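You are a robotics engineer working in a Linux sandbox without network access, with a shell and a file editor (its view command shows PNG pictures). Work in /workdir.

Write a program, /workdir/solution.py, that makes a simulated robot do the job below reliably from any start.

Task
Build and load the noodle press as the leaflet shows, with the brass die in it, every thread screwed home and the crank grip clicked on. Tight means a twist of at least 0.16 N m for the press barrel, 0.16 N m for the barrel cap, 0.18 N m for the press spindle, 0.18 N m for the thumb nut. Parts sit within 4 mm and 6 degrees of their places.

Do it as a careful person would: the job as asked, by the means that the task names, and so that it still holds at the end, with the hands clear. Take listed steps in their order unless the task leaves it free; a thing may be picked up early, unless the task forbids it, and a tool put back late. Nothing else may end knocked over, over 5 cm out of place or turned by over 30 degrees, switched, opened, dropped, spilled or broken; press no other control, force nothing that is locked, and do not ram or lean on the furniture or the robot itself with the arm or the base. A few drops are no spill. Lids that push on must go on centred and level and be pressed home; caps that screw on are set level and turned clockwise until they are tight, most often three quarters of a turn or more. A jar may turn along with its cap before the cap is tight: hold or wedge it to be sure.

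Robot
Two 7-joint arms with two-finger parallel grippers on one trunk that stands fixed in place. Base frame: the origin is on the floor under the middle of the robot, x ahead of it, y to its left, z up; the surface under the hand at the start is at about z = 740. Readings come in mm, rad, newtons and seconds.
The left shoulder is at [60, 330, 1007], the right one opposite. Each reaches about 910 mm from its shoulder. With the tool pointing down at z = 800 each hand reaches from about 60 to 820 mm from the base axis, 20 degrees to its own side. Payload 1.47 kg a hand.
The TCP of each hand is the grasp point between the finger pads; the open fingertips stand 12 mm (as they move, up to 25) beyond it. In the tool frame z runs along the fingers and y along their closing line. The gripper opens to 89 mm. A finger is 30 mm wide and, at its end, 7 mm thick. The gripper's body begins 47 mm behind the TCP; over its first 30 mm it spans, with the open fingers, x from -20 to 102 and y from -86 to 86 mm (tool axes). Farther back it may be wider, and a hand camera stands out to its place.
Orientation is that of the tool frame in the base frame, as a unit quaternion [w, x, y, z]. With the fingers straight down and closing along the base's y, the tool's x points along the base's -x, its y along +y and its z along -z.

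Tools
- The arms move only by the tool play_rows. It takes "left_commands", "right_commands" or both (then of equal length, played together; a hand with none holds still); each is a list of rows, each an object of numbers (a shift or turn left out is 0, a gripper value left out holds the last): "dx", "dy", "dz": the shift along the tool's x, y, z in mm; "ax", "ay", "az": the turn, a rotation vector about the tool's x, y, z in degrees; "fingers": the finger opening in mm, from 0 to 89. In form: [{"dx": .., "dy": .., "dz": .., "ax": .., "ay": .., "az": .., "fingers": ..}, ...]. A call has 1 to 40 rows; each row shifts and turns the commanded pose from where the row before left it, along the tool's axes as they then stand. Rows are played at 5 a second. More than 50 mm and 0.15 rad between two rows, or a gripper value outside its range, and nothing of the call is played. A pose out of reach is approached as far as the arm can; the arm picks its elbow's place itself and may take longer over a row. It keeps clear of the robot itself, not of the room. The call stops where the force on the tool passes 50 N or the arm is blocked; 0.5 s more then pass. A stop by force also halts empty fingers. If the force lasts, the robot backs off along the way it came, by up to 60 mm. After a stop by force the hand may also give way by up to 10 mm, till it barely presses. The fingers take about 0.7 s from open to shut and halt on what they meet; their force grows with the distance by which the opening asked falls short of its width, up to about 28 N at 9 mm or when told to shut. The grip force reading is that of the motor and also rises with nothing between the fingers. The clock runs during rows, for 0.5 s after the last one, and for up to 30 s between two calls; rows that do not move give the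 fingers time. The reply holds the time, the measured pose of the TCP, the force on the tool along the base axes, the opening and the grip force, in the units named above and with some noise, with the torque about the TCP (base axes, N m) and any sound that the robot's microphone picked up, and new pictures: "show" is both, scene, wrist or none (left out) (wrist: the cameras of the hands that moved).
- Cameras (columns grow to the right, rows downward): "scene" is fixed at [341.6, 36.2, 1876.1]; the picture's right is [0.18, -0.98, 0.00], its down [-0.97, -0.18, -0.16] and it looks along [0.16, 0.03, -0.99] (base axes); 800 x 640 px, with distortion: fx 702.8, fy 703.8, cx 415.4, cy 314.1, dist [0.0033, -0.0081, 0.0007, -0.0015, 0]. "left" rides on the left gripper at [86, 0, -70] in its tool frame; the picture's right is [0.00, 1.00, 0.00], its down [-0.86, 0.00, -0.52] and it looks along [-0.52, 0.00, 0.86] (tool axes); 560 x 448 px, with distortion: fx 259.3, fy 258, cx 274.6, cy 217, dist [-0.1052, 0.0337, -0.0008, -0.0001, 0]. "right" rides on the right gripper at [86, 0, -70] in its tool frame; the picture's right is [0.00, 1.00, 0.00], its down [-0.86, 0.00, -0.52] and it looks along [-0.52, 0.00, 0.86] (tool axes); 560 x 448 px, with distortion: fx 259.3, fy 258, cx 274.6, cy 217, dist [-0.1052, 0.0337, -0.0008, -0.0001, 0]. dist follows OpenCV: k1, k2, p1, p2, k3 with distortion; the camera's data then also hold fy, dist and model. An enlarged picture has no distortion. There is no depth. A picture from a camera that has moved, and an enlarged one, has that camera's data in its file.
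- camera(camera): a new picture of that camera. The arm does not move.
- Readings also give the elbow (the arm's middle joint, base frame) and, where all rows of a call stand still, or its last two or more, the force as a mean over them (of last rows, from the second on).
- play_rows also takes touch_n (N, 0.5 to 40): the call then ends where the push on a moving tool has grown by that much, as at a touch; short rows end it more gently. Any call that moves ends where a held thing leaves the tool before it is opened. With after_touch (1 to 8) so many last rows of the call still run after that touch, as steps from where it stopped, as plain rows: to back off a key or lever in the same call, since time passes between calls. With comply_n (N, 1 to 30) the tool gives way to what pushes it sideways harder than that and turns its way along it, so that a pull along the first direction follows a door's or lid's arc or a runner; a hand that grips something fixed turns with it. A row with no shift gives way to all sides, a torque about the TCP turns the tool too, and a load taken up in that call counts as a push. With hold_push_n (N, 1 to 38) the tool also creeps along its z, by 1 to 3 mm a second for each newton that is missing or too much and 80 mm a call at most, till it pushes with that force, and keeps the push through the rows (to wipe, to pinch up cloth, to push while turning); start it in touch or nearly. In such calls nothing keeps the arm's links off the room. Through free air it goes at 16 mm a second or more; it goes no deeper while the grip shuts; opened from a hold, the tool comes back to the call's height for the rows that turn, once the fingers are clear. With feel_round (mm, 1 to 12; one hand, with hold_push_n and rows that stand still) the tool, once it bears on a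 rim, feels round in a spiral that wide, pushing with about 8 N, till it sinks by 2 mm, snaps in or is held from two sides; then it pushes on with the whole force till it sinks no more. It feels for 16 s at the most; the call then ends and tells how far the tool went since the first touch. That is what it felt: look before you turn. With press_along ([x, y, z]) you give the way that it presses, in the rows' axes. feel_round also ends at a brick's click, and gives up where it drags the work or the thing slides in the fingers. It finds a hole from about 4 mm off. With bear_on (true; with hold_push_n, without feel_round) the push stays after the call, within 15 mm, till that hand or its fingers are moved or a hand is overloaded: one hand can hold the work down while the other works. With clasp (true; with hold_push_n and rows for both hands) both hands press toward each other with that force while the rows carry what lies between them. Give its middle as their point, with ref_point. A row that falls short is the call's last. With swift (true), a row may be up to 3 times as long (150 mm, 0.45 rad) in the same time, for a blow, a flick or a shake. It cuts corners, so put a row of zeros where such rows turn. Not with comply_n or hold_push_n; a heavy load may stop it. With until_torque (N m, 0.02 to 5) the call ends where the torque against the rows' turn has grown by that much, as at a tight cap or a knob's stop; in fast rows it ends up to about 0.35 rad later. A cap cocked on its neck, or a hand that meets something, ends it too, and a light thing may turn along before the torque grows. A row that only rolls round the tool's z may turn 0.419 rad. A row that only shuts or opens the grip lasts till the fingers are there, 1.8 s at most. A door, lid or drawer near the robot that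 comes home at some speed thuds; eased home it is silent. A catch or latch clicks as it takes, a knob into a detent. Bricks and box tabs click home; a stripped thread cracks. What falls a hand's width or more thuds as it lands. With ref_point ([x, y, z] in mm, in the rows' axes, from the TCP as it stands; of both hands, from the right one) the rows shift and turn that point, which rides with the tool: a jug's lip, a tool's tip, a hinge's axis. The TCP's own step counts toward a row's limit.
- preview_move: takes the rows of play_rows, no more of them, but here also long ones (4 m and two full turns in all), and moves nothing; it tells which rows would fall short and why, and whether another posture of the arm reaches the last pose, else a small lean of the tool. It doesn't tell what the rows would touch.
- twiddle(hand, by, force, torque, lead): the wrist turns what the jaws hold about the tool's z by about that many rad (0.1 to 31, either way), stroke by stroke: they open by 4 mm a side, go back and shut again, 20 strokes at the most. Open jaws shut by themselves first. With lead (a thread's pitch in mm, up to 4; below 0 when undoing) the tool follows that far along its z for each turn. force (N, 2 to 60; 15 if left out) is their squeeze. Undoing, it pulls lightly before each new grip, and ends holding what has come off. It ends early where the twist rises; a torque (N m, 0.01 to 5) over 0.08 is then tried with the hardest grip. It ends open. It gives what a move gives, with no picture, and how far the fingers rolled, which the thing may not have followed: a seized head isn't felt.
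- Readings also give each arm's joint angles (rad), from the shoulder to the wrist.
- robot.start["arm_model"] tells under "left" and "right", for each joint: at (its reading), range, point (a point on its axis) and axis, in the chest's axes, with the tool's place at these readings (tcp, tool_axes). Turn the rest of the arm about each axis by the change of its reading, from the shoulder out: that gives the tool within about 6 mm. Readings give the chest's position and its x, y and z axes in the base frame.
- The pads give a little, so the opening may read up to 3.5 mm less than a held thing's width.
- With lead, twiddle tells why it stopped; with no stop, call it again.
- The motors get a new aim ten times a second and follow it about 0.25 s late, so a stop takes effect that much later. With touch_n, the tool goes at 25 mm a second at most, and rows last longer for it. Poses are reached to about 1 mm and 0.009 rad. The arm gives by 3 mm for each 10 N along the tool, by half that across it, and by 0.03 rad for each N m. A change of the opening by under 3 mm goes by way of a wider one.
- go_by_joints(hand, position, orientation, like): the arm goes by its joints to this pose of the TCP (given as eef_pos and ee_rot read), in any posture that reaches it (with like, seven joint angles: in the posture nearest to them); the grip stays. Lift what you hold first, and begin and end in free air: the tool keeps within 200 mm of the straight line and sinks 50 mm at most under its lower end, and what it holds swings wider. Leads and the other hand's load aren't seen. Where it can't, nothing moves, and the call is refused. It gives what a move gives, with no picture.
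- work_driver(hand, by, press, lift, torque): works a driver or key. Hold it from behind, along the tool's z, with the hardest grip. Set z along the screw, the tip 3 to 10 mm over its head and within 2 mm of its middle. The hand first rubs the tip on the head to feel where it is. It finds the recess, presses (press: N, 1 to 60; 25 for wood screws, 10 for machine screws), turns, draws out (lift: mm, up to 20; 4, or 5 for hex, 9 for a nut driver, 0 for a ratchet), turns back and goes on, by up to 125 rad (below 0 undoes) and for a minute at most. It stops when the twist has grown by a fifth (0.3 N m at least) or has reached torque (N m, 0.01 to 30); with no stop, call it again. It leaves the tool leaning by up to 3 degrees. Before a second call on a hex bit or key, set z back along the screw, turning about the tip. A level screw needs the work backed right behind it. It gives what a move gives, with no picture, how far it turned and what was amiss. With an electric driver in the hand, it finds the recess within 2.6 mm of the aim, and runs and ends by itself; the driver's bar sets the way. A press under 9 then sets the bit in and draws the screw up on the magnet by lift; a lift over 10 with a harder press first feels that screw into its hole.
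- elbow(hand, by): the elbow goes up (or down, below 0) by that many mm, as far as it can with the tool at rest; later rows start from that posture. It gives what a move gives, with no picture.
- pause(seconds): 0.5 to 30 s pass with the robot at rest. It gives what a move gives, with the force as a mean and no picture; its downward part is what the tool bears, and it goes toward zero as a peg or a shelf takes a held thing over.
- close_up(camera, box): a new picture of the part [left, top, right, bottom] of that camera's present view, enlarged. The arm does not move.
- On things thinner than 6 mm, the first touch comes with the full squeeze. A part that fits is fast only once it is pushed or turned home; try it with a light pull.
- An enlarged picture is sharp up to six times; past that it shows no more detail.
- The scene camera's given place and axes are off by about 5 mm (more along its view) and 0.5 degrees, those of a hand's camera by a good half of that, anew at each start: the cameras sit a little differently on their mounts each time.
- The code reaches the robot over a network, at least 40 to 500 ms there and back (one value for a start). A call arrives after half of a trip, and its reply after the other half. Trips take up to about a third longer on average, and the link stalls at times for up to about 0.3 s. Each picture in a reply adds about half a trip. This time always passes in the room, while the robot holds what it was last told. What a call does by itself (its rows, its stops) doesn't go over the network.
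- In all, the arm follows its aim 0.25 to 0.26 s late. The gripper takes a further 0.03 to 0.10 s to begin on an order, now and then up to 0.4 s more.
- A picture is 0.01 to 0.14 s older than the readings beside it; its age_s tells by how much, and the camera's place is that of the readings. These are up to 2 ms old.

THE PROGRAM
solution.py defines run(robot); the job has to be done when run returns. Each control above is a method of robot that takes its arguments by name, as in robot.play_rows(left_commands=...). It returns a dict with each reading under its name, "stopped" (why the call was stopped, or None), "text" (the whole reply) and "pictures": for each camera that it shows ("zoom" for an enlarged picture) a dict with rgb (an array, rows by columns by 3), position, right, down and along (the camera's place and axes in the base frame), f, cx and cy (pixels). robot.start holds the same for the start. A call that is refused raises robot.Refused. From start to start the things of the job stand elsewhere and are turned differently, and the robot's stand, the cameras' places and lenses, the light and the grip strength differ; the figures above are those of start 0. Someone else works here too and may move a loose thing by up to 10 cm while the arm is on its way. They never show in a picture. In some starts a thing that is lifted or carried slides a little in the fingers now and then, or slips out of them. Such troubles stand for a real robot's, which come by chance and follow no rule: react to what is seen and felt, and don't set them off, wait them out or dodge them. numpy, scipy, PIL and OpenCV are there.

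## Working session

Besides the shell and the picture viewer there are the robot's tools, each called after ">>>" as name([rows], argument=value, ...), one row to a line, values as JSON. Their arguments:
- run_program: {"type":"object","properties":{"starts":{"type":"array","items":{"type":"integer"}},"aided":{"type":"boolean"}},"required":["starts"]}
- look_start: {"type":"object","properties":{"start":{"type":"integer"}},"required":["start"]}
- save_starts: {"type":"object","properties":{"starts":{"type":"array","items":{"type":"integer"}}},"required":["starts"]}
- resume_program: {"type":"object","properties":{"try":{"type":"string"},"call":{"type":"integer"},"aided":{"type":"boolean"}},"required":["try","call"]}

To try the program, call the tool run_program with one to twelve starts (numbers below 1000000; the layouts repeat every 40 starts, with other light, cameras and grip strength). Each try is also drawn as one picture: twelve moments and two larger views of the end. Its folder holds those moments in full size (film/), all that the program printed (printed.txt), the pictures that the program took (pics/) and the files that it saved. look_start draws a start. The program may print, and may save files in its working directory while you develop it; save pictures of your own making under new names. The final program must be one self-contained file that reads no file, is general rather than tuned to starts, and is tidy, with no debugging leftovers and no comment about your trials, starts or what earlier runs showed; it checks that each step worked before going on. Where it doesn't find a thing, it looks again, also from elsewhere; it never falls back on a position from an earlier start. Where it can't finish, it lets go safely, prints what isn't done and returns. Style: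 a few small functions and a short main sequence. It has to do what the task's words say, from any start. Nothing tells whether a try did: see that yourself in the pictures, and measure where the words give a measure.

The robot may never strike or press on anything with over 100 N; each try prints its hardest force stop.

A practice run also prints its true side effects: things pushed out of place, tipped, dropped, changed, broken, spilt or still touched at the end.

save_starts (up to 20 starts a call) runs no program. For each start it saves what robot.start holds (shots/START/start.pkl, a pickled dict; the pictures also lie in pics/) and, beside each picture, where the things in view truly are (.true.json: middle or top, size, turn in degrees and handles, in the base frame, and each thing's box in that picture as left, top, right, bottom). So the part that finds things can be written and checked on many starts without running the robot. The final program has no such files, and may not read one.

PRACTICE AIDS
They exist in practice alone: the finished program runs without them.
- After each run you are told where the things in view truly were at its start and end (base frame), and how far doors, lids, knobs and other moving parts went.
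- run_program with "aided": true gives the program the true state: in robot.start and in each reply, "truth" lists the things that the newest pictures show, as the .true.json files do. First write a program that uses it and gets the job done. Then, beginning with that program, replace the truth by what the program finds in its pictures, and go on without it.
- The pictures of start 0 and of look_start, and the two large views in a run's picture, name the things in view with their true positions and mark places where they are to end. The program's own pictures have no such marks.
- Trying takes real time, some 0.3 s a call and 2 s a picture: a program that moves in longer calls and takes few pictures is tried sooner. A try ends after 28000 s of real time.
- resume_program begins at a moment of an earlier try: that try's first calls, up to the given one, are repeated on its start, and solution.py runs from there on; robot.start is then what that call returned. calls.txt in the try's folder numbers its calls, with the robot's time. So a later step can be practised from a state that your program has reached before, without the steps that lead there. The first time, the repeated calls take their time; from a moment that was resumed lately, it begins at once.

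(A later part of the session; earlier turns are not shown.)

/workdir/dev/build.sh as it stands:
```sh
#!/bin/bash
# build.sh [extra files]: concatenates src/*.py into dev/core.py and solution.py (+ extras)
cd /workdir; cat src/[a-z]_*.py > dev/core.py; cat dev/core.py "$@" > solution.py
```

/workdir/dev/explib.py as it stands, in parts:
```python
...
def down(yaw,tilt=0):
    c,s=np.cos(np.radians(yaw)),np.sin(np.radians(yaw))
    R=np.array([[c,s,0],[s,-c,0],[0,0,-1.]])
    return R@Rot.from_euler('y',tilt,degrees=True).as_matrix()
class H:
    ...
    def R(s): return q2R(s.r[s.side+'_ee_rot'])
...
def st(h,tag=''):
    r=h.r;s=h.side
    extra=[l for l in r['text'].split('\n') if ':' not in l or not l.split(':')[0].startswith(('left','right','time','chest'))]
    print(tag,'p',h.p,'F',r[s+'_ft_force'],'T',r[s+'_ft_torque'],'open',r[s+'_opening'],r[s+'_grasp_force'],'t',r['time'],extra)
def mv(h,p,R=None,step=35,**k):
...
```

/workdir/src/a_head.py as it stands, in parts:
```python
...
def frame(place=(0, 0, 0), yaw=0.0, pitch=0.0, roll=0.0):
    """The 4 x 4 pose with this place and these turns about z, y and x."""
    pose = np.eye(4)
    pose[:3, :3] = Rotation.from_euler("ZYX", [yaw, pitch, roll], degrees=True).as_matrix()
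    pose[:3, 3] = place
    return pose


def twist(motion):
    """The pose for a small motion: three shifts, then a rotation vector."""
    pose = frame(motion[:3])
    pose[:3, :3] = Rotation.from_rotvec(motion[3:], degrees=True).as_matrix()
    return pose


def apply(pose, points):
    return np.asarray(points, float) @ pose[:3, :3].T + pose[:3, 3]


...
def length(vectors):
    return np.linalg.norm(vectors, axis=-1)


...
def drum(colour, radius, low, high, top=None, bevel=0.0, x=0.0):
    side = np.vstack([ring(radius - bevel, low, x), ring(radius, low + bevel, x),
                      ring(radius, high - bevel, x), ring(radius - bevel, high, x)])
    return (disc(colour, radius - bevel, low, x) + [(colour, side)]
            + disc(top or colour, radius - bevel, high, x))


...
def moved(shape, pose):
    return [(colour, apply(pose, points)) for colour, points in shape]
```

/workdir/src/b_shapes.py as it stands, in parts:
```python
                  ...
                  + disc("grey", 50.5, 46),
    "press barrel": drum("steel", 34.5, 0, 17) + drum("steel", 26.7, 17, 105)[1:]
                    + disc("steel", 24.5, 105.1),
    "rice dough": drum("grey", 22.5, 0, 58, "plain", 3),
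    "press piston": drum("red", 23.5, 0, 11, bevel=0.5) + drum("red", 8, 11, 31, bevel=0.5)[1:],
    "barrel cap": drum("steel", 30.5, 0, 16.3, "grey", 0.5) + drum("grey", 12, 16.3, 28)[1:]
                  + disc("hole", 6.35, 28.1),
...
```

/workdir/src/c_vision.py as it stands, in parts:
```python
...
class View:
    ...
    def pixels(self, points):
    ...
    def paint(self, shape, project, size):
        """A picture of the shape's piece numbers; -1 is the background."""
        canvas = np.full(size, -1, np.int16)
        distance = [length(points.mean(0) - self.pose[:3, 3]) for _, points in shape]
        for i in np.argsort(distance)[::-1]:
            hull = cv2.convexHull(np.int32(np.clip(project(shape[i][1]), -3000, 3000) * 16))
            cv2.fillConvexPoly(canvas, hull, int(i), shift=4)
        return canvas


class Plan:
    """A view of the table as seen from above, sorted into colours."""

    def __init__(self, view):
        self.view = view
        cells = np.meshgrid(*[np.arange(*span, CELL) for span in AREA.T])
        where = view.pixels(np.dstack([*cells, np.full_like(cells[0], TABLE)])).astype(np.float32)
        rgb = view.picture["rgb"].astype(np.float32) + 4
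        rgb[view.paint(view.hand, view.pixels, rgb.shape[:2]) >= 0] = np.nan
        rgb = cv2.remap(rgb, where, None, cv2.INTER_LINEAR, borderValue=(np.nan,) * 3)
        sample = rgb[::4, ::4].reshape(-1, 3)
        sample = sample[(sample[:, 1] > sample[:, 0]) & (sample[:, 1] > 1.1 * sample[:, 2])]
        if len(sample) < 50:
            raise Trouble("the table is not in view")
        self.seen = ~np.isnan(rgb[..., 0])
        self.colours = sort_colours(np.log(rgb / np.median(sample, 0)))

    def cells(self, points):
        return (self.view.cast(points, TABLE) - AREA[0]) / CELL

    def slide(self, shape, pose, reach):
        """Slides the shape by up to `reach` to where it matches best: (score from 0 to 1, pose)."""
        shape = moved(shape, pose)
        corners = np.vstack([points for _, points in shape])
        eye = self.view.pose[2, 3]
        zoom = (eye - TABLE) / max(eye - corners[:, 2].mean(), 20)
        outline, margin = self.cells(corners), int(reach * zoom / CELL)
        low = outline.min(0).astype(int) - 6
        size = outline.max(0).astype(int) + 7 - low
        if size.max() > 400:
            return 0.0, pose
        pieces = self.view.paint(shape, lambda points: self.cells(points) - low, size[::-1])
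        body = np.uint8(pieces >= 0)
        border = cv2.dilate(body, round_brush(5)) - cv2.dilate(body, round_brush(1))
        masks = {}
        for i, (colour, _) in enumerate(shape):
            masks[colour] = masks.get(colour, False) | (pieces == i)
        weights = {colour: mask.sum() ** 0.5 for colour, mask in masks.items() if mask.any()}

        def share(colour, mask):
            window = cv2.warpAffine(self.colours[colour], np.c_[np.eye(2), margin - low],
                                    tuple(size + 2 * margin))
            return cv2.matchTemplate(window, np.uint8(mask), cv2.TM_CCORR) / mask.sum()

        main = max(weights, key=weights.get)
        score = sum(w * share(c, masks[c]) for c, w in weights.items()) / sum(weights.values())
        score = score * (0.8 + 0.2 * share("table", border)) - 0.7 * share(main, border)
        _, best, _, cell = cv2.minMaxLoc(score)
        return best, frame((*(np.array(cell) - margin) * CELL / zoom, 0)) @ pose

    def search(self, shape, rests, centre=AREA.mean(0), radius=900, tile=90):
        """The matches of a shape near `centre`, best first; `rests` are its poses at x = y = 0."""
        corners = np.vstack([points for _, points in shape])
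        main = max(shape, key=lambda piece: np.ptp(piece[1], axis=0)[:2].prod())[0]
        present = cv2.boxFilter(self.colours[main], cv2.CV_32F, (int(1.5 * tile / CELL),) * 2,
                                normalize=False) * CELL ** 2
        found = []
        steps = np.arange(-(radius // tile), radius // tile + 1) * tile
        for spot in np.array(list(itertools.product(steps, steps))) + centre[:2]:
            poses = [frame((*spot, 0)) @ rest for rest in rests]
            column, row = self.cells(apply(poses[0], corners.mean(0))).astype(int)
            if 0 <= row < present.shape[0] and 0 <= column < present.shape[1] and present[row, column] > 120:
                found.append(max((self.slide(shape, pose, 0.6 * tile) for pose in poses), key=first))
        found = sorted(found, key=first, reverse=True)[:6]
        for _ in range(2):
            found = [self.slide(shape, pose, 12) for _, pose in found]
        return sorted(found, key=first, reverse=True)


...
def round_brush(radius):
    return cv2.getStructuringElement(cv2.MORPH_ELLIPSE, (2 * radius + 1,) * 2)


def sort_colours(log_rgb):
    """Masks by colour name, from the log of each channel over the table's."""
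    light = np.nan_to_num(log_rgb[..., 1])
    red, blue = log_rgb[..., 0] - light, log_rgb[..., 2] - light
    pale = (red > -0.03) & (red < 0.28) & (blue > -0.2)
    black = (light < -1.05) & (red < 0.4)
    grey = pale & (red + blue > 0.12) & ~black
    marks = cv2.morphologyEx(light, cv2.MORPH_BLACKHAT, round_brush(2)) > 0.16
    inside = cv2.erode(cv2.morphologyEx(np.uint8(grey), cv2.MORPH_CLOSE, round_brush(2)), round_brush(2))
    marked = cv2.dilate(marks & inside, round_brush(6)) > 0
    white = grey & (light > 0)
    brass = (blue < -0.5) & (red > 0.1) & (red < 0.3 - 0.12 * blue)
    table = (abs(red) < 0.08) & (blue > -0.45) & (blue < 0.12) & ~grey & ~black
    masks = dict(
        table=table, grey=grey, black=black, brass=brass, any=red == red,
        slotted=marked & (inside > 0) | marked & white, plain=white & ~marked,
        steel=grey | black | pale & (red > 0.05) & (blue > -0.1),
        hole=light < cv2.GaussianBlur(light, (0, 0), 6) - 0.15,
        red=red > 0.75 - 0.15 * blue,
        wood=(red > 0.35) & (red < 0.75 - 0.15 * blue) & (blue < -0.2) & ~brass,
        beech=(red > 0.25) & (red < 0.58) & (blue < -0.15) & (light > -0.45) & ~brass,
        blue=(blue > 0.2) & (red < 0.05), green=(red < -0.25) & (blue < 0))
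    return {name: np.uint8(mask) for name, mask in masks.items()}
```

View /tmp/m.png

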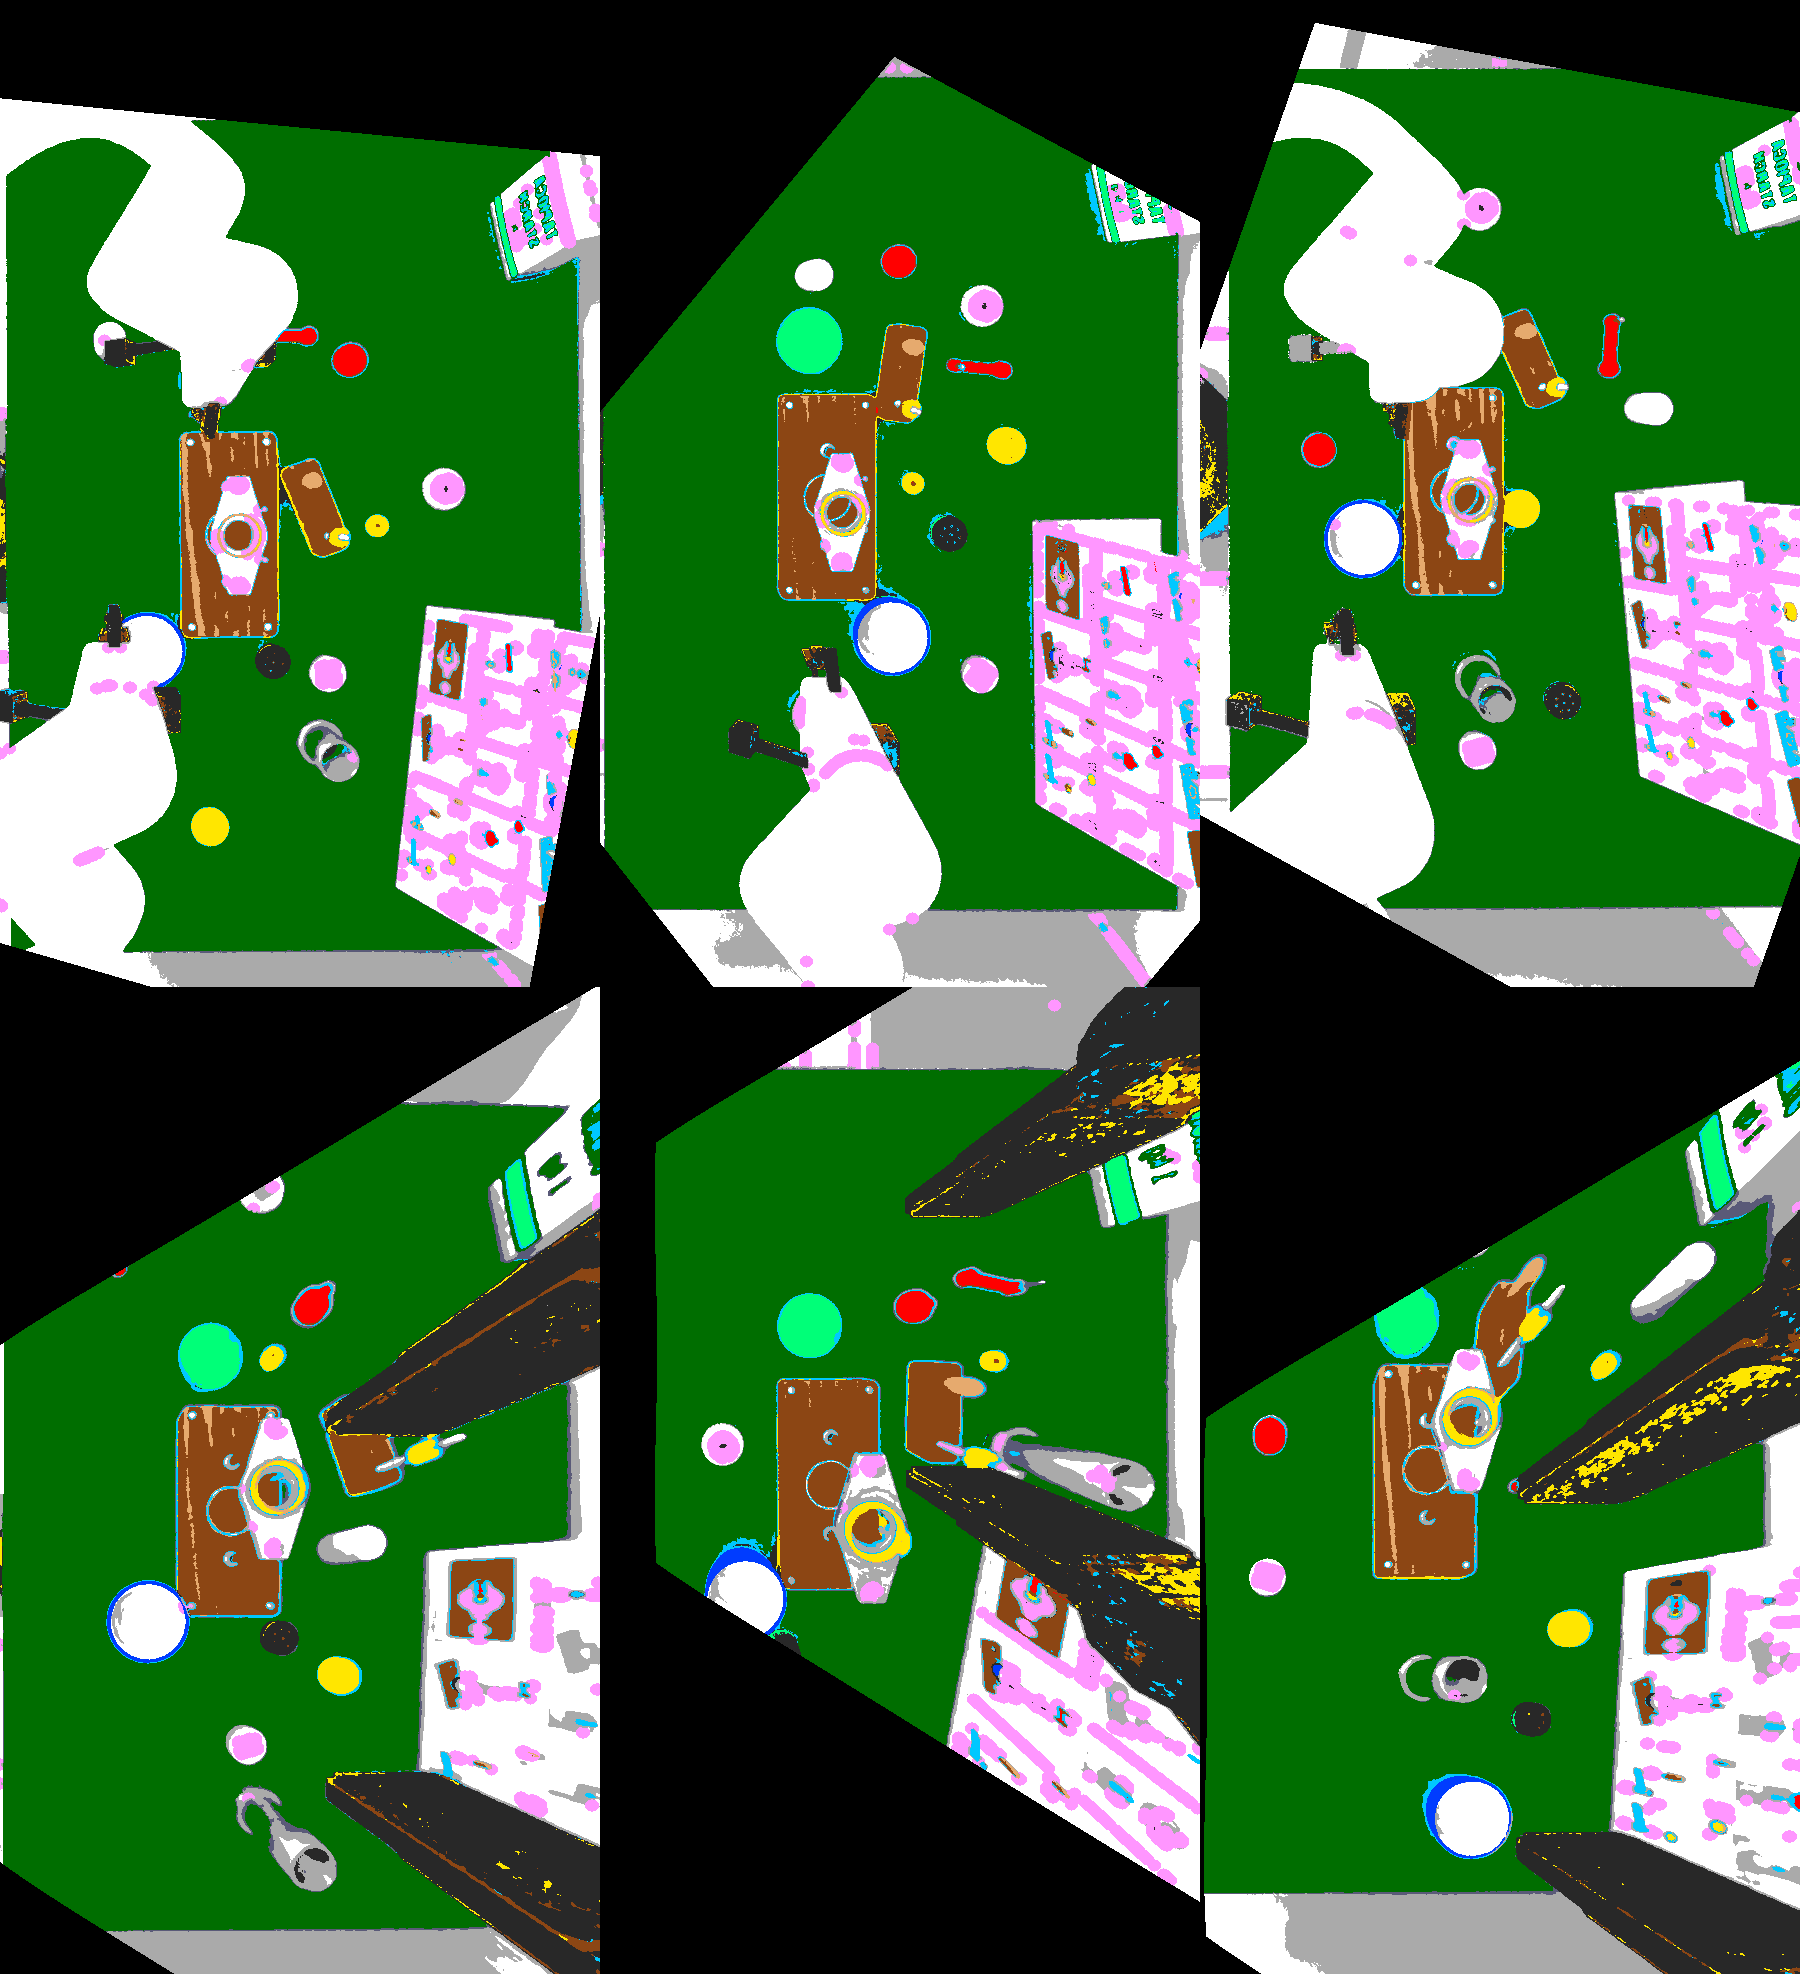

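```bash
cd /workdir/dev; cat > e2.py <<'E'
def run(robot):
    rng=np.random.default_rng(1); out=[]
    for side,sg in (('left',1),('right',-1)):
        h=H(robot,side)
        y0=-180 if side=='left' else 180
        mv(h,[300,sg*400,1050],down(y0*.5)); mv(h,[300,sg*400,1000],down(0)); st(h); print(h.r[side+'_joint angles'],h.r[side+'_elbow'])
        for i in range(130):
            az=-sg*rng.uniform(-25,60); d=rng.choice([rng.uniform(230,500),rng.uniform(560,860),rng.uniform(560,860)]); z=rng.choice([770,rng.uniform(770,1130)])
            yaw=az+rng.choice([rng.uniform(-170,170),rng.uniform(-60,60)]); tilt=rng.choice([0,rng.uniform(-30,45),rng.uniform(0,80)])
            p=np.array([60+d*np.cos(np.radians(az)),sg*330+d*np.sin(np.radians(az)),z])
            rows=[];p0,R0=h.cp,h.cR
            for k in range(1,7):
                pk=h.cp+(p-h.cp)*k/6;Rk=down(yaw*k/6,tilt*k/6)
                rows.append(dict(zip(('dx','dy','dz','ax','ay','az'),map(float,[*(R0.T@(pk-p0)),*np.degrees(Rot.from_matrix(R0.T@Rk).as_rotvec())])))); p0,R0=pk,Rk
            r=robot.preview_move(**{side+'_commands':rows})
            if i<5: print(p,yaw,tilt,{k:v for k,v in r.items() if k not in('pictures',)})
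            out.append((side,p,yaw,tilt,r['text']))
    pickle.dump(out,open('prev.pkl','wb'))
E
cat explib.py e2.py > ../solution.py
```

```text
(no output)
```

>>> run_program(starts=[0], aided=true)

```text
start 0: the program ran to its end; ended at 40 s after 266 calls; force stops 0; side effects: none; picture: runs/014_start0/film.png
truly, at the start (base frame, mm): catch bowl middle [391.0, 216.0, 763.0], turned -60.0 degrees; fine die middle [484.0, 483.0, 747.0], turned 169.0 degrees; slotted die middle [661.0, 257.0, 747.0], turned -3.0 degrees; coarse die middle [580.0, 239.0, 747.0], turned -93.0 degrees; rice dough middle [341.0, -232.0, 769.0], turned -139.0 degrees; press piston middle [699.0, -209.0, 755.0], turned 46.0 degrees; press crank middle [603.0, -245.0, 759.0], turned -179.0 degrees; press barrel middle [648.0, 358.0, 792.0], turned -26.0 degrees; barrel cap middle [834.0, -15.0, 754.0], turned 0.0 degrees; press spindle middle [658.0, 54.0, 799.0], turned -111.0 degrees; thumb nut middle [736.0, 38.0, 747.0], turned 93.0 degrees; crank grip middle [628.0, -26.0, 791.0], turned -111.0 degrees; dough saucer middle [490.0, -180.0, 747.0], turned -90.0 degrees; spindle rack middle [642.0, 12.0, 761.0], turned -111.0 degrees
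truly, at the end (base frame, mm): catch bowl middle [391.0, 216.0, 763.0], turned -60.0 degrees; fine die middle [484.0, 483.0, 747.0], turned 169.0 degrees; slotted die middle [661.0, 257.0, 747.0], turned -3.0 degrees; coarse die middle [580.0, 239.0, 747.0], turned -93.0 degrees; rice dough middle [341.0, -232.0, 769.0], turned -139.0 degrees; press piston middle [699.0, -209.0, 755.0], turned 46.0 degrees; press crank middle [603.0, -245.0, 759.0], turned -179.0 degrees; press barrel middle [648.0, 358.0, 792.0], turned -26.0 degrees; barrel cap middle [834.0, -15.0, 754.0], turned 0.0 degrees; press spindle middle [658.0, 54.0, 799.0], turned -111.0 degrees; thumb nut middle [736.0, 38.0, 747.0], turned 93.0 degrees; crank grip middle [628.0, -26.0, 791.0], turned -111.0 degrees; dough saucer middle [490.0, -180.0, 747.0], turned -90.0 degrees
0], 'size': [26.0, 26.0, 107.0], 'yaw': -111.0, 'tilt': 0, 'foot_top_z': [746.0, 853.0]}, {'name': 'thumb nut', 'centre': [736.0, 38.0, 747.0], 'size': [30.0, 30.0, 15.0], 'yaw': 93.0, 'tilt': 0, 'foot_top_z': [740.0, 755.0]}, {'name': 'crank grip', 'centre': [628.0, -26.0, 791.0], 'size': [23.0, 23.0, 42.0], 'yaw': -111.0, 'tilt': 0, 'foot_top_z': [770.0, 812.0]}, {'name': 'dough saucer', 'centre': [490.0, -180.0, 747.0], 'size': [92.0, 90.0, 14.0], 'yaw': -90.0, 'tilt': 0, 'foot_top_z': [740.0, 754.0]}]}
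[ 676.32 -365.22  970.94] -138.07462791966643 5.655463707680028 {'stopped': None, 'text': 'every row is in reach', 'every row is in reach': '', 'truth': [{'name': 'catch bowl', 'centre': [391.0, 216.0, 763.0], 'size': [108.0, 105.0, 46.0], 'yaw': -60.0, 'tilt': 0, 'foot_top_z': [740.0, 786.0]}, {'name': 'fine die', 'centre': [484.0, 483.0, 747.0], 'size': [52.0, 52.0, 14.0], 'yaw': 169.0, 'tilt': 0, 'foot_top_z': [740.0, 754.0]}, {'name': 'slotted die', 'centre': [661.0, 257.0, 747.0], 'size': [52.0, 52.0, 14.0], 'yaw': -3.0, 'tilt': 0, 'foot_top_z': [740.0, 754.0]}, {'name': 'coarse die', 'centre': [580.0, 239.0, 747.0], 'size': [52.0, 52.0, 14.0], 'yaw': -93.0, 'tilt': 0, 'foot_top_z': [740.0, 754.0]}, {'name': 'rice dough', 'centre': [341.0, -232.0, 769.0], 'size': [45.0, 45.0, 58.0], 'yaw': -139.0, 'tilt': 0, 'foot_top_z': [740.0, 798.0]}, {'name': 'press piston', 'centre': [699.0, -209.0, 755.0], 'size': [47.0, 47.0, 31.0], 'yaw': 46.0, 'tilt': 0, 'foot_top_z': [740.0, 771.0]}, {'name': 'press crank', 'centre': [603.0, -245.0, 759.0], 'size': [90.0, 22.0, 39.0], 'yaw': -179.0, 'tilt': 0, 'foot_top_z': [740.0, 779.0]}, {'name': 'press barrel', 'centre': [648.0, 358.0, 792.0], 'size': [69.0, 69.0, 105.0], 'yaw': -26.0, 'tilt': 0, 'foot_top_z': [740.0, 845.0]}, {'name': 'barrel cap', 'centre': [834.0, -15.0, 754.0], 'size': [61.0, 61.0, 28.0], 'yaw': 0.0, 'tilt': 0, 'foot_top_z': [740.0, 768.0]}, {'name': 'press spindle', 'centre': [658.0, 54.0, 799.0], 'size': [26.0, 26.0, 107.0], 'yaw': -111.0, 'tilt': 0, 'foot_top_z': [746.0, 853.0]}, {'name': 'thumb nut', 'centre': [736.0, 38.0, 747.0], 'size': [30.0, 30.0, 15.0], 'yaw': 93.0, 'tilt': 0, 'foot_top_z': [740.0, 755.0]}, {'name': 'crank grip', 'centre': [628.0, -26.0, 791.0], 'size': [23.0, 23.0, 42.0], 'yaw': -111.0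, 'tilt': 0, 'foot_top_z': [770.0, 812.0]}, {'name': 'dough saucer', 'centre': [490.0, -180.0, 747.0], 'size': [92.0, 90.0, 14.0], 'yaw': -90.0, 'tilt': 0, 'foot_top_z': [740.0, 754.0]}]}
```

```bash
cd /workdir/dev; head -4 ../runs/014_start0/printed.txt | cut -c1-200; python - <<'E'
from explib import *
import re,collections
o=pickle.load(open('../runs/014_start0/prev.pkl','rb'))
rows=[]
for side,p,yaw,tilt,t in o:
    S=np.array([60,330 if side=='left' else -330,1007]); R=down(yaw,tilt); z=R[:,2]
    A=p-247*z-S; al=A@z; per=np.linalg.norm(A-al*z)
    d=np.hypot(al,per-76)
    u=(A-al*z)/per; j7=np.degrees(np.arctan2(u@R[:,1],u@R[:,0]))
    az=np.degrees(np.arctan2(A[1],A[0]))
    rows.append((d,side,p,yaw-az,j7,tilt,t))
rows.sort(key=lambda r:r[0])
print(len([r for r in rows if r[0]<640]))
for d,side,p,ry,j7,tilt,t in rows:
    ok=t.startswith('every')
    if (not ok and d<652) or (ok and d>635): print(f'{d:.0f} {side} {p.round()} rel {ry:.0f} j7 {j7:.0f} tilt {tilt:.0f}',t[:230].replace('\n','|'))
E
```

```text
 p [299.8 400.7 999.1] F [0.2, -0.7, -0.2] T [-0.01, 0.0, 0.01] open 88.7 0.0 t 6.4 []
[-0.051, -0.827, -0.175, 2.604, -0.133, 1.361, -0.14] [-119.5, 330.6, 1243.6]
[521.47 175.55 770.  ] -29.400941735222467 -27.933066506769872 {'stopped': None, 'text': 'every row is in reach', 'every row is in reach': '', 'truth': [{'name': 'catch bowl', 'centre': [391.0, 216.0,
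[358.35 217.01 770.  ] -56.32755274250069 0.0 {'stopped': None, 'text': 'every row is in reach', 'every row is in reach': '', 'truth': [{'name': 'catch bowl', 'centre': [391.0, 216.0, 763.0], 'size': 
188
43 right [ 312. -367.  856.] rel 4 j7 4 tilt 38 right hand would fall short: row 5, 6 (row 5: joint 2, 4 at its end (1 is at the shoulder); short by 17.0 mm and 0.07 rad; another posture of the arm reaches the last pose)
91 left [297. 278. 770.] rel -27 j7 -51 tilt 40 left hand would fall short: row 4, 5, 6 (row 4: joint 4 at its end (1 is at the shoulder); short by 28.0 mm and 0.087 rad; no clear posture reaches the last pose from here; it does with the tool turned by [-0.192, 0.07, -0.175] ra
101 left [301. 276. 770.] rel 60 j7 66 tilt 28 left hand would fall short: row 5, 6 (row 5: joint 4 at its end (1 is at the shoulder); short by 28.0 mm and 0.07 rad; another posture of the arm reaches the last pose)
115 right [241. -78. 800.] rel -13 j7 -18 tilt 38 right hand would fall short: row 4, 5, 6 (row 4: joint 2, 4 at its end (1 is at the shoulder); short by 17.0 mm and 0.052 rad; another posture of the arm reaches the last pose)
192 right [ 436. -385.  770.] rel 22 j7 140 tilt 67 right hand would fall short: row 6 (row 6: the arm would meet the robot's body; short by 11.0 mm and 0.052 rad; another posture of the arm reaches the last pose)
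438 left [491. -45. 935.] rel 20 j7 19 tilt 21 left hand would fall short: row 6 (row 6: the arm would meet the other arm; short by 10.0 mm and 0.017 rad; no clear posture reaches the last pose from here; it does with the tool turned by [0.087, -0.244, 0.07] rad about the base
486 left [326. -69. 854.] rel 144 j7 140 tilt 21 left hand would fall short: row 6 (row 6: the arm would meet the other arm; short by 38.0 mm and 0.105 rad; another posture of the arm reaches the last pose)
504 left [629. -86. 987.] rel 66 j7 78 tilt 75 left hand would fall short: row 6 (row 6: the arm would meet the other arm; short by 98.0 mm and 0.209 rad; no clear posture reaches the last pose from here; it does with the tool turned by [0.052, -0.262, 0.0] rad about the base 
559 left [ 528. -158.  860.] rel -37 j7 -37 tilt 14 left hand would fall short: row 5, 6 (row 5: the arm would meet the other arm; short by 15.0 mm and 0.035 rad; no clear posture reaches the last pose from here; it does with the tool turned by [-0.262, -0.035, 0.0] rad about the b
580 left [ 473. -185. 1022.] rel -147 j7 -150 tilt -15 left hand would fall short: row 5, 6 (row 5: the arm would meet the other arm; short by 40.0 mm and 0.227 rad; no clear posture reaches the last pose from here)
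594 left [ 522. -155.  770.] rel -101 j7 -101 tilt 0 left hand would fall short: row 5, 6 (row 5: the arm would meet the other arm; short by 45.0 mm and 0.175 rad; no clear posture reaches the last pose from here; it does with the tool turned by [-0.262, 0.052, 0.0] rad about the ba
610 left [ 605. -198.  770.] rel 52 j7 56 tilt 28 left hand would fall short: row 5, 6 (row 5: the arm would meet the other arm; short by 92.0 mm and 0.07 rad; another posture of the arm reaches the last pose)
629 left [ 438. -258.  770.] rel -97 j7 -97 tilt 21 left hand would fall short: row 5, 6 (row 5: the arm would meet the other arm; short by 67.0 mm and 0.244 rad; no clear posture reaches the last pose from here; it does with the tool turned by [-0.209, -0.14, 0.087] rad about the 
636 right [726.  87. 770.] rel 69 j7 80 tilt 47 every row is in reach
637 right [ 795. -604.  915.] rel -69 j7 -69 tilt 44 every row is in reach
637 left [759. 472. 770.] rel -76 j7 -76 tilt 0 every row is in reach
638 right [ 744. -225.  770.] rel -73 j7 -74 tilt -23 every row is in reach
639 right [ 769. -247.  785.] rel 47 j7 47 tilt 0 every row is in reach
640 right [ 780. -602.  770.] rel -161 j7 -160 tilt -14 every row is in reach
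640 left [669. -46. 770.] rel 44 j7 44 tilt 0 every row is in reach
647 right [ 782. -291.  770.] rel -50 j7 -50 tilt 0 every row is in reach
648 left [359. -61. 770.] rel 156 j7 144 tilt 64 every row is in reach
649 right [637. 211. 800.] rel -12 j7 -12 tilt 17 every row is in reach
650 right [ 775. -456.  770.] rel -85 j7 -85 tilt 0 every row is in reach
651 left [772. 499. 970.] rel 54 j7 51 tilt 13 every row is in reach
```

```bash
cd /workdir/src; python - <<'E'
s=open('c_vision.py').read()
s=s.replace('''        return canvas

''','''        return canvas

    def covered(self):
        """The pixels that the camera's own hand hides."""
        hand = self.paint(self.hand, self.pixels, self.picture["rgb"].shape[:2]) >= 0
        return cv2.dilate(np.uint8(hand), round_brush(int(self.picture["f"] / 70))) > 0

    def edges(self, shape):
        """Points on the visible outlines of the shape's pieces, and the outlines' normals."""
        pieces = self.paint(shape, self.pixels, self.picture["rgb"].shape[:2])
        pieces[self.covered()] = -1
        found = []
        for i, (_, corners) in enumerate(shape):
            hull = cv2.convexHull(np.float32(self.pixels(corners)), returnPoints=False)[:, 0]
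            loop = corners[np.append(hull, hull[0])]
            run = np.append(0, np.cumsum(length(np.diff(self.pixels(loop), axis=0))))
            steps = np.linspace(0, run[-1], max(12, int(run[-1] / 4)), endpoint=False)
            points = np.transpose([np.interp(steps, run, axis) for axis in loop.T])
            spots = self.pixels(points)
            normals = (np.roll(spots, -1, 0) - np.roll(spots, 1, 0))[:, ::-1] * (1, -1)
            normals /= length(normals)[:, None] + 1e-9
            shown = map_coordinates(pieces, (spots - 1.5 * normals).T[::-1], order=0, cval=-1) == i
            found.append(np.c_[points, normals][shown])
        return np.hsplit(np.vstack(found), [3])

    def contrast(self, spots, normals, reach):
        """Along each normal: the offsets in pixels, and how clear an edge lies at each."""
        offsets = np.arange(-2 * reach, 2 * reach + 1) / 2
        where = np.float32(spots[:, None] + offsets[:, None] * normals[:, None])
        smooth = cv2.GaussianBlur(np.float32(self.picture["rgb"]), (0, 0), 0.7)
        lines = cv2.remap(smooth, where, None, cv2.INTER_CUBIC, borderMode=cv2.BORDER_REPLICATE)
        slope = length(gaussian_filter1d(lines, 1.5, axis=1, order=1))
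        peaks = (slope > np.roll(slope, 1, 1)) & (slope >= np.roll(slope, -1, 1))
        return offsets, peaks * slope ** 2 / (slope ** 2 + 3.0 ** 2)

    def refine(self, shape, pose, spans, pivot=None):
        """Fits the shape's outlines to the picture's edges: (share of them found, pose).

        `spans` tells how far it may shift along and turn about the axes of the frame `pivot`."""
        pivot = frame(pose[:3, 3]) if pivot is None else pivot
        free = np.diag(np.array(spans, float))[np.flatnonzero(spans)]
        count = min(41, int(5000 ** (1 / len(free))) | 1)
        trials = np.array(list(itertools.product(np.linspace(-1, 1, count), repeat=len(free))))

        def motion(amounts):
            return pivot @ twist(amounts @ free) @ np.linalg.inv(pivot)

        for coarse in (True, False):
            points, normals = self.edges(moved(shape, pose))
            if len(points) < 10:
                return 0.0, pose
            spots, scale = self.pixels(points), self.picture["f"] / length(points - self.pose[:3, 3]).mean()
            slopes = 10 * np.transpose([((self.pixels(apply(motion(0.1 * unit), points)) - spots) * normals).sum(1)
                                        for unit in np.eye(len(free))])
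            offsets, edges = self.contrast(spots, normals, int(abs(slopes).sum(1).max() + scale + 4))
            amounts = np.zeros(len(free))
            if coarse:
                blurred = gaussian_filter1d(edges, max(2, 0.8 * scale, 2 * abs(slopes).max() / count), axis=1)
                cells = np.int32(2 * (trials @ slopes.T - offsets[0]) + 0.5)
                amounts = trials[blurred[np.arange(len(points)), cells].sum(1).argmax()]
            for width in np.maximum(0.8, scale * np.repeat([0.5, 0.3], 5)):
                pull = edges * np.exp(-0.5 * ((offsets - (slopes @ amounts)[:, None]) / width) ** 2)
                weights, aims = pull.max(1), pull @ offsets / (pull.sum(1) + 1e-9)
                stiffness = (slopes.T * weights) @ slopes + 10 * width ** 2 * np.eye(len(free))
                amounts = np.linalg.solve(stiffness, (slopes.T * weights) @ aims)
            pose = motion(amounts) @ pose
        return weights.mean(), pose

''',1)
s=s.replace("rgb[view.paint(view.hand, view.pixels, rgb.shape[:2]) >= 0] = np.nan","rgb[view.covered()] = np.nan")
s=s.replace("""        weights = {colour: mask.sum() ** 0.5 for colour, mask in masks.items() if mask.any()}
""","""        weights = {c: mask.sum() ** 0.5 for c, mask in masks.items() if c in self.colours and mask.any()}
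        if not weights:
            return 0.0, pose
""")
s=s.replace("""        main = max(weights, key=weights.get)
        score = sum(w * share(c, masks[c]) for c, w in weights.items()) / sum(weights.values())
        score = score * (0.8 + 0.2 * share("table", border)) - 0.7 * share(main, border)
""","""        score = sum(w * share(c, masks[c]) for c, w in weights.items()) / sum(weights.values())
        score *= 0.3 + 0.7 * share("table" if "wood" in masks else "ground", border)
""")
s=s.replace("max(shape, key=lambda piece: np.ptp(piece[1], axis=0)[:2].prod())[0]","next(colour for colour, _ in shape if colour in self.colours)")
s=s.replace("""        for _ in range(2):
            found = [self.slide(shape, pose, 12) for _, pose in found]
""","""        for turn in (8, 3) if len(rests) > 1 else (0, 0):
            found = [max((self.slide(shape, turned(pose, by), 12) for by in {-turn, 0, turn}), key=first)
                     for _, pose in found]
""")
s=s[:s.index("    brass = (blue")]+'''    brass = (blue < -0.5) & (red > 0.1) & (red < 0.3 - 0.12 * blue)
    scarlet = red > 0.7 - 0.15 * blue
    wood = (red > 0.35) & (blue < -0.2) & ~brass & ~scarlet
    beech = (red > 0.25) & (red < 0.58) & (blue < -0.15) & (light > -0.45) & ~brass
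    table = (abs(red) < 0.08) & (blue > -0.6) & (blue < 0.12) & ~grey & ~black
    green = (red < -0.25) & (blue < 0)
    masks = dict(
        table=table, ground=table | wood & ~beech | green, grey=grey, black=black, brass=brass,
        slotted=marked & (white | (inside > 0)), plain=white & ~marked, steel=grey | black,
        hole=light < cv2.GaussianBlur(light, (0, 0), 6) - 0.15, red=scarlet, wood=wood,
        beech=beech, blue=(blue > 0.2) & (red < 0.05), green=green)
    return {name: np.uint8(mask) for name, mask in masks.items()}


'''
open('c_vision.py','w').write(s)
s=open('a_head.py').read()
s=s.replace('''def apply(''','''def turned(pose, angle):
    """The pose turned about the vertical through its own place."""
    return frame(pose[:3, 3], angle) @ frame(-pose[:3, 3]) @ pose


def apply(''')
open('a_head.py','w').write(s)
s=open('b_shapes.py').read()
s=s.replace('''drum("steel", 34.5, 0, 17) + drum("steel", 26.7, 17, 105)[1:]
''','''drum("mirror", 34.5, 0, 17, "steel") + drum("mirror", 26.7, 17, 105, "steel")[1:]
''').replace('drum("steel", 30.5','drum("mirror", 30.5').replace('"any"','"mirror"')
open('b_shapes.py','w').write(s)
E
cd ../dev; ./build.sh; cat meas3.py | head -60; python - <<'E'
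import pickle,glob,numpy as np
for f in sorted(glob.glob('../runs/*/log.pkl')):
    L=pickle.load(open(f,'rb')); print(f,[(l[0],l[1][0]) for l in L][:70])
for f in glob.glob('cam7*.npy'): print(f,np.load(f))
E
```

```text
from meas2 import *
L.update({l[0]:l for l in pickle.load(open('../runs/005_start7/log.pkl','rb'))})
A=np.array
Y=(.5,.5,-1);NY=(-.5,-.5,1)
if __name__=='__main__':
  for side in ('right','left'):
    F={'s1':(A([571,138,763,4.5]),(0,0,1),''),'s2':(A([571,-138,763,4.5]),(0,0,1),''),'s3':(A([458,138,763,4.5]),(0,0,1),''),'s4':(A([458,-138,763,4.5]),(0,0,1),''),
    'white':(A([515,0,761,34.]),(0,0,1),'ridge'),'ro':(A([515,0,852,30.]),Y,'far'),'rob':(A([515,0,845,30.]),Y,'near'),'ri':(A([515,0,852,27.]),NY,'near')}
    tags=[t for t in L if t.endswith('_z') and (t.startswith(side) or side=='right' and t[:4] in('stan','ring'))]
    cam=bundle(F,tags,np.zeros(6),reaches=(5,3,1.5,.8,.8),show=False)
    np.save(f'cam7{side}.npy',cam)
    F={'w1':(A([515,118,761,28.]),None,''),'w2':(A([515,-118,761,28.]),None,''),'hole':(A([515,0,845,22.]),None,''),'foot1':(A([515,68,763,11.]),(0,0,1),''),'foot2':(A([515,-68,763,11.]),(0,0,1),'')}
    bundle(F,tags,cam,False,show=False)
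../runs/003_start7/log.pkl [('scene', 's'), ('side89', 'r'), ('side89_z', 'r'), ('side52', 'r'), ('side52_z', 'r'), ('side25', 'r'), ('side25_z', 'r'), ('side0', 'r'), ('side0_z', 'r'), ('front89', 'r'), ('front89_z', 'r'), ('front52', 'r'), ('front52_z', 'r'), ('front25', 'r'), ('front25_z', 'r'), ('front0', 'r'), ('front0_z', 'r')]
../runs/004_start7/log.pkl [('g_side', 'r'), ('g_side_z', 'r'), ('g_front', 'r'), ('g_front_z', 'r'), ('g_front30', 'r'), ('g_front30_z', 'r'), ('g_front89', 'r'), ('g_front89_z', 'r'), ('stand0_70', 'r'), ('stand0_70_z', 'r'), ('ring0_70', 'r'), ('ring0_70_z', 'r'), ('stand180_60', 'r'), ('stand180_60_z', 'r'), ('ring180_60', 'r'), ('ring180_60_z', 'r'), ('stand180_28', 'r'), ('stand180_28_z', 'r'), ('ring180_28', 'r'), ('ring180_28_z', 'r'), ('stand-90_60', 'r'), ('stand-90_60_z', 'r'), ('ring-90_60', 'r'), ('ring-90_60_z', 'r'), ('stand-150_35', 'r'), ('stand-150_35_z', 'r'), ('ring-150_35', 'r'), ('ring-150_35_z', 'r'), ('spindle_a', 'r'), ('spindle_a_z', 'r'), ('spindle_b', 'r'), ('spindle_b_z', 'r'), ('grip_a', 'r'), ('grip_a_z', 'r'), ('grip_b', 'r'), ('grip_b_z', 'r'), ('crank_b', 'r'), ('crank_b_z', 'r'), ('piston_a', 'r'), ('piston_a_z', 'r'), ('piston_b', 'r'), ('piston_b_z', 'r'), ('dough_a', 'r'), ('dough_a_z', 'r'), ('dough_b', 'r'), ('dough_b_z', 'r'), ('cap_b', 'r'), ('cap_b_z', 'r'), ('nut_b', 'r'), ('nut_b_z', 'r'), ('barrel_a', 'l'), ('barrel_a_z', 'l'), ('barrel_b', 'l'), ('barrel_b_z', 'l'), ('bowl_a', 'l'), ('bowl_a_z', 'l'), ('bowl_b', 'l'), ('bowl_b_z', 'l'), ('slot_b', 'l'), ('slot_b_z', 'l'), ('coarse_b', 'l'), ('coarse_b_z', 'l')]
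../runs/005_start7/log.pkl [('rightstand0_900', 'r'), ('rightstand0_900_z', 'r'), ('rightring0_900', 'r'), ('rightring0_900_z', 'r'), ('rightstand0_1080', 'r'), ('rightstand0_1080_z', 'r'), ('rightring0_1080', 'r'), ('rightring0_1080_z', 'r'), ('rightstand90_900', 'r'), ('rightstand90_900_z', 'r'), ('rightring90_900', 'r'), ('rightring90_900_z', 'r'), ('rightstand170_900', 'r'), ('rightstand170_900_z', 'r'), ('rightring170_900', 'r'), ('rightring170_900_z', 'r'), ('rightstand170_1000', 'r'), ('rightstand170_1000_z', 'r'), ('rightring170_1000', 'r'), ('rightring170_1000_z', 'r'), ('rightstand-90_900', 'r'), ('rightstand-90_900_z', 'r'), ('rightring-90_900', 'r'), ('rightring-90_900_z', 'r'), ('rightstand-90_980', 'r'), ('rightstand-90_980_z', 'r'), ('rightring-90_980', 'r'), ('rightring-90_980_z', 'r'), ('spindle0', 'r'), ('spindle0_z', 'r'), ('spindle1', 'r'), ('spindle1_z', 'r'), ('spindle2', 'r'), ('spindle2_z', 'r'), ('grip0', 'r'), ('grip0_z', 'r'), ('grip1', 'r'), ('grip1_z', 'r'), ('grip2', 'r'), ('grip2_z', 'r'), ('crank0', 'r'), ('crank0_z', 'r'), ('crank1', 'r'), ('crank1_z', 'r'), ('crank2', 'r'), ('crank2_z', 'r'), ('piston0', 'r'), ('piston0_z', 'r'), ('piston1', 'r'), ('piston1_z', 'r'), ('piston2', 'r'), ('piston2_z', 'r'), ('dough0', 'r'), ('dough0_z', 'r'), ('dough1', 'r'), ('dough1_z', 'r'), ('dough2', 'r'), ('dough2_z', 'r'), ('cap0', 'r'), ('cap0_z', 'r'), ('cap1', 'r'), ('cap1_z', 'r'), ('cap2', 'r'), ('cap2_z', 'r'), ('nut0', 'r'), ('nut0_z', 'r'), ('nut1', 'r'), ('nut1_z', 'r'), ('nut2', 'r'), ('nut2_z', 'r')]
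../runs/007_start7/log.pkl [('slot', 'l'), ('slot over', 'l'), ('coarse', 'l'), ('bowl', 'l'), ('bowl2', 'l'), ('bowl3', 'l'), ('bowl4', 'l'), ('fine', 'r')]
../runs/008_start7/log.pkl [('b_z', 'r'), ('own', 'l'), ('b_z', 'r'), ('own', 'l'), ('b_z', 'r'), ('own', 'l'), ('b_z', 'r'), ('own', 'l')]
../runs/009_start7/log.pkl [('pushed', 'l'), ('die', 'r'), ('die', 'r'), ('barrel', 'l'), ('barrel', 'l')]
../runs/010_start7/log.pkl [('pushed', 'l'), ('die', 'r'), ('die', 'r'), ('barrel', 'l'), ('dough', 'r'), ('dough', 'r'), ('piston', 'r'), ('piston', 'r'), ('cap', 'r'), ('cap', 'r'), ('spindle', 'r'), ('spindle', 'r')]
../runs/011_start7/log.pkl [('cap', 'r'), ('cap', 'r'), ('spindle', 'r'), ('spindle free', 'r'), ('spindle', 'r')]
../runs/012_start7/log.pkl [('cap', 'r'), ('cap', 'r'), ('spindle', 'r'), ('spindle free', 'r'), ('spindle', 'r'), ('crank', 'r'), ('crank over', 'r'), ('crank low', 'r'), ('crank on', 'r'), ('nut', 'r'), ('nut', 'r')]
../runs/013_start7/log.pkl [('cap', 'r'), ('cap', 'r'), ('spindle', 'r'), ('spindle free', 'r'), ('spindle', 'r'), ('crank', 'r'), ('crank over', 'r'), ('crank low', 'r'), ('crank on', 'r'), ('nut', 'r'), ('nut', 'r'), ('grip', 'r'), ('grip on', 'r')]
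cam7right.npy [ 1.87114132 -2.96163372  0.97684099  2.41373633 -2.00089451 -1.00631583]
cam7left.npy [  0.6383499   13.37553477 -16.75194022  -1.75057493  -1.74478354
   6.43145581]
cam7.npy [ 2.07547255 -3.31877531 -8.59035665  2.30365076 -2.5669501  -0.92075952]
```

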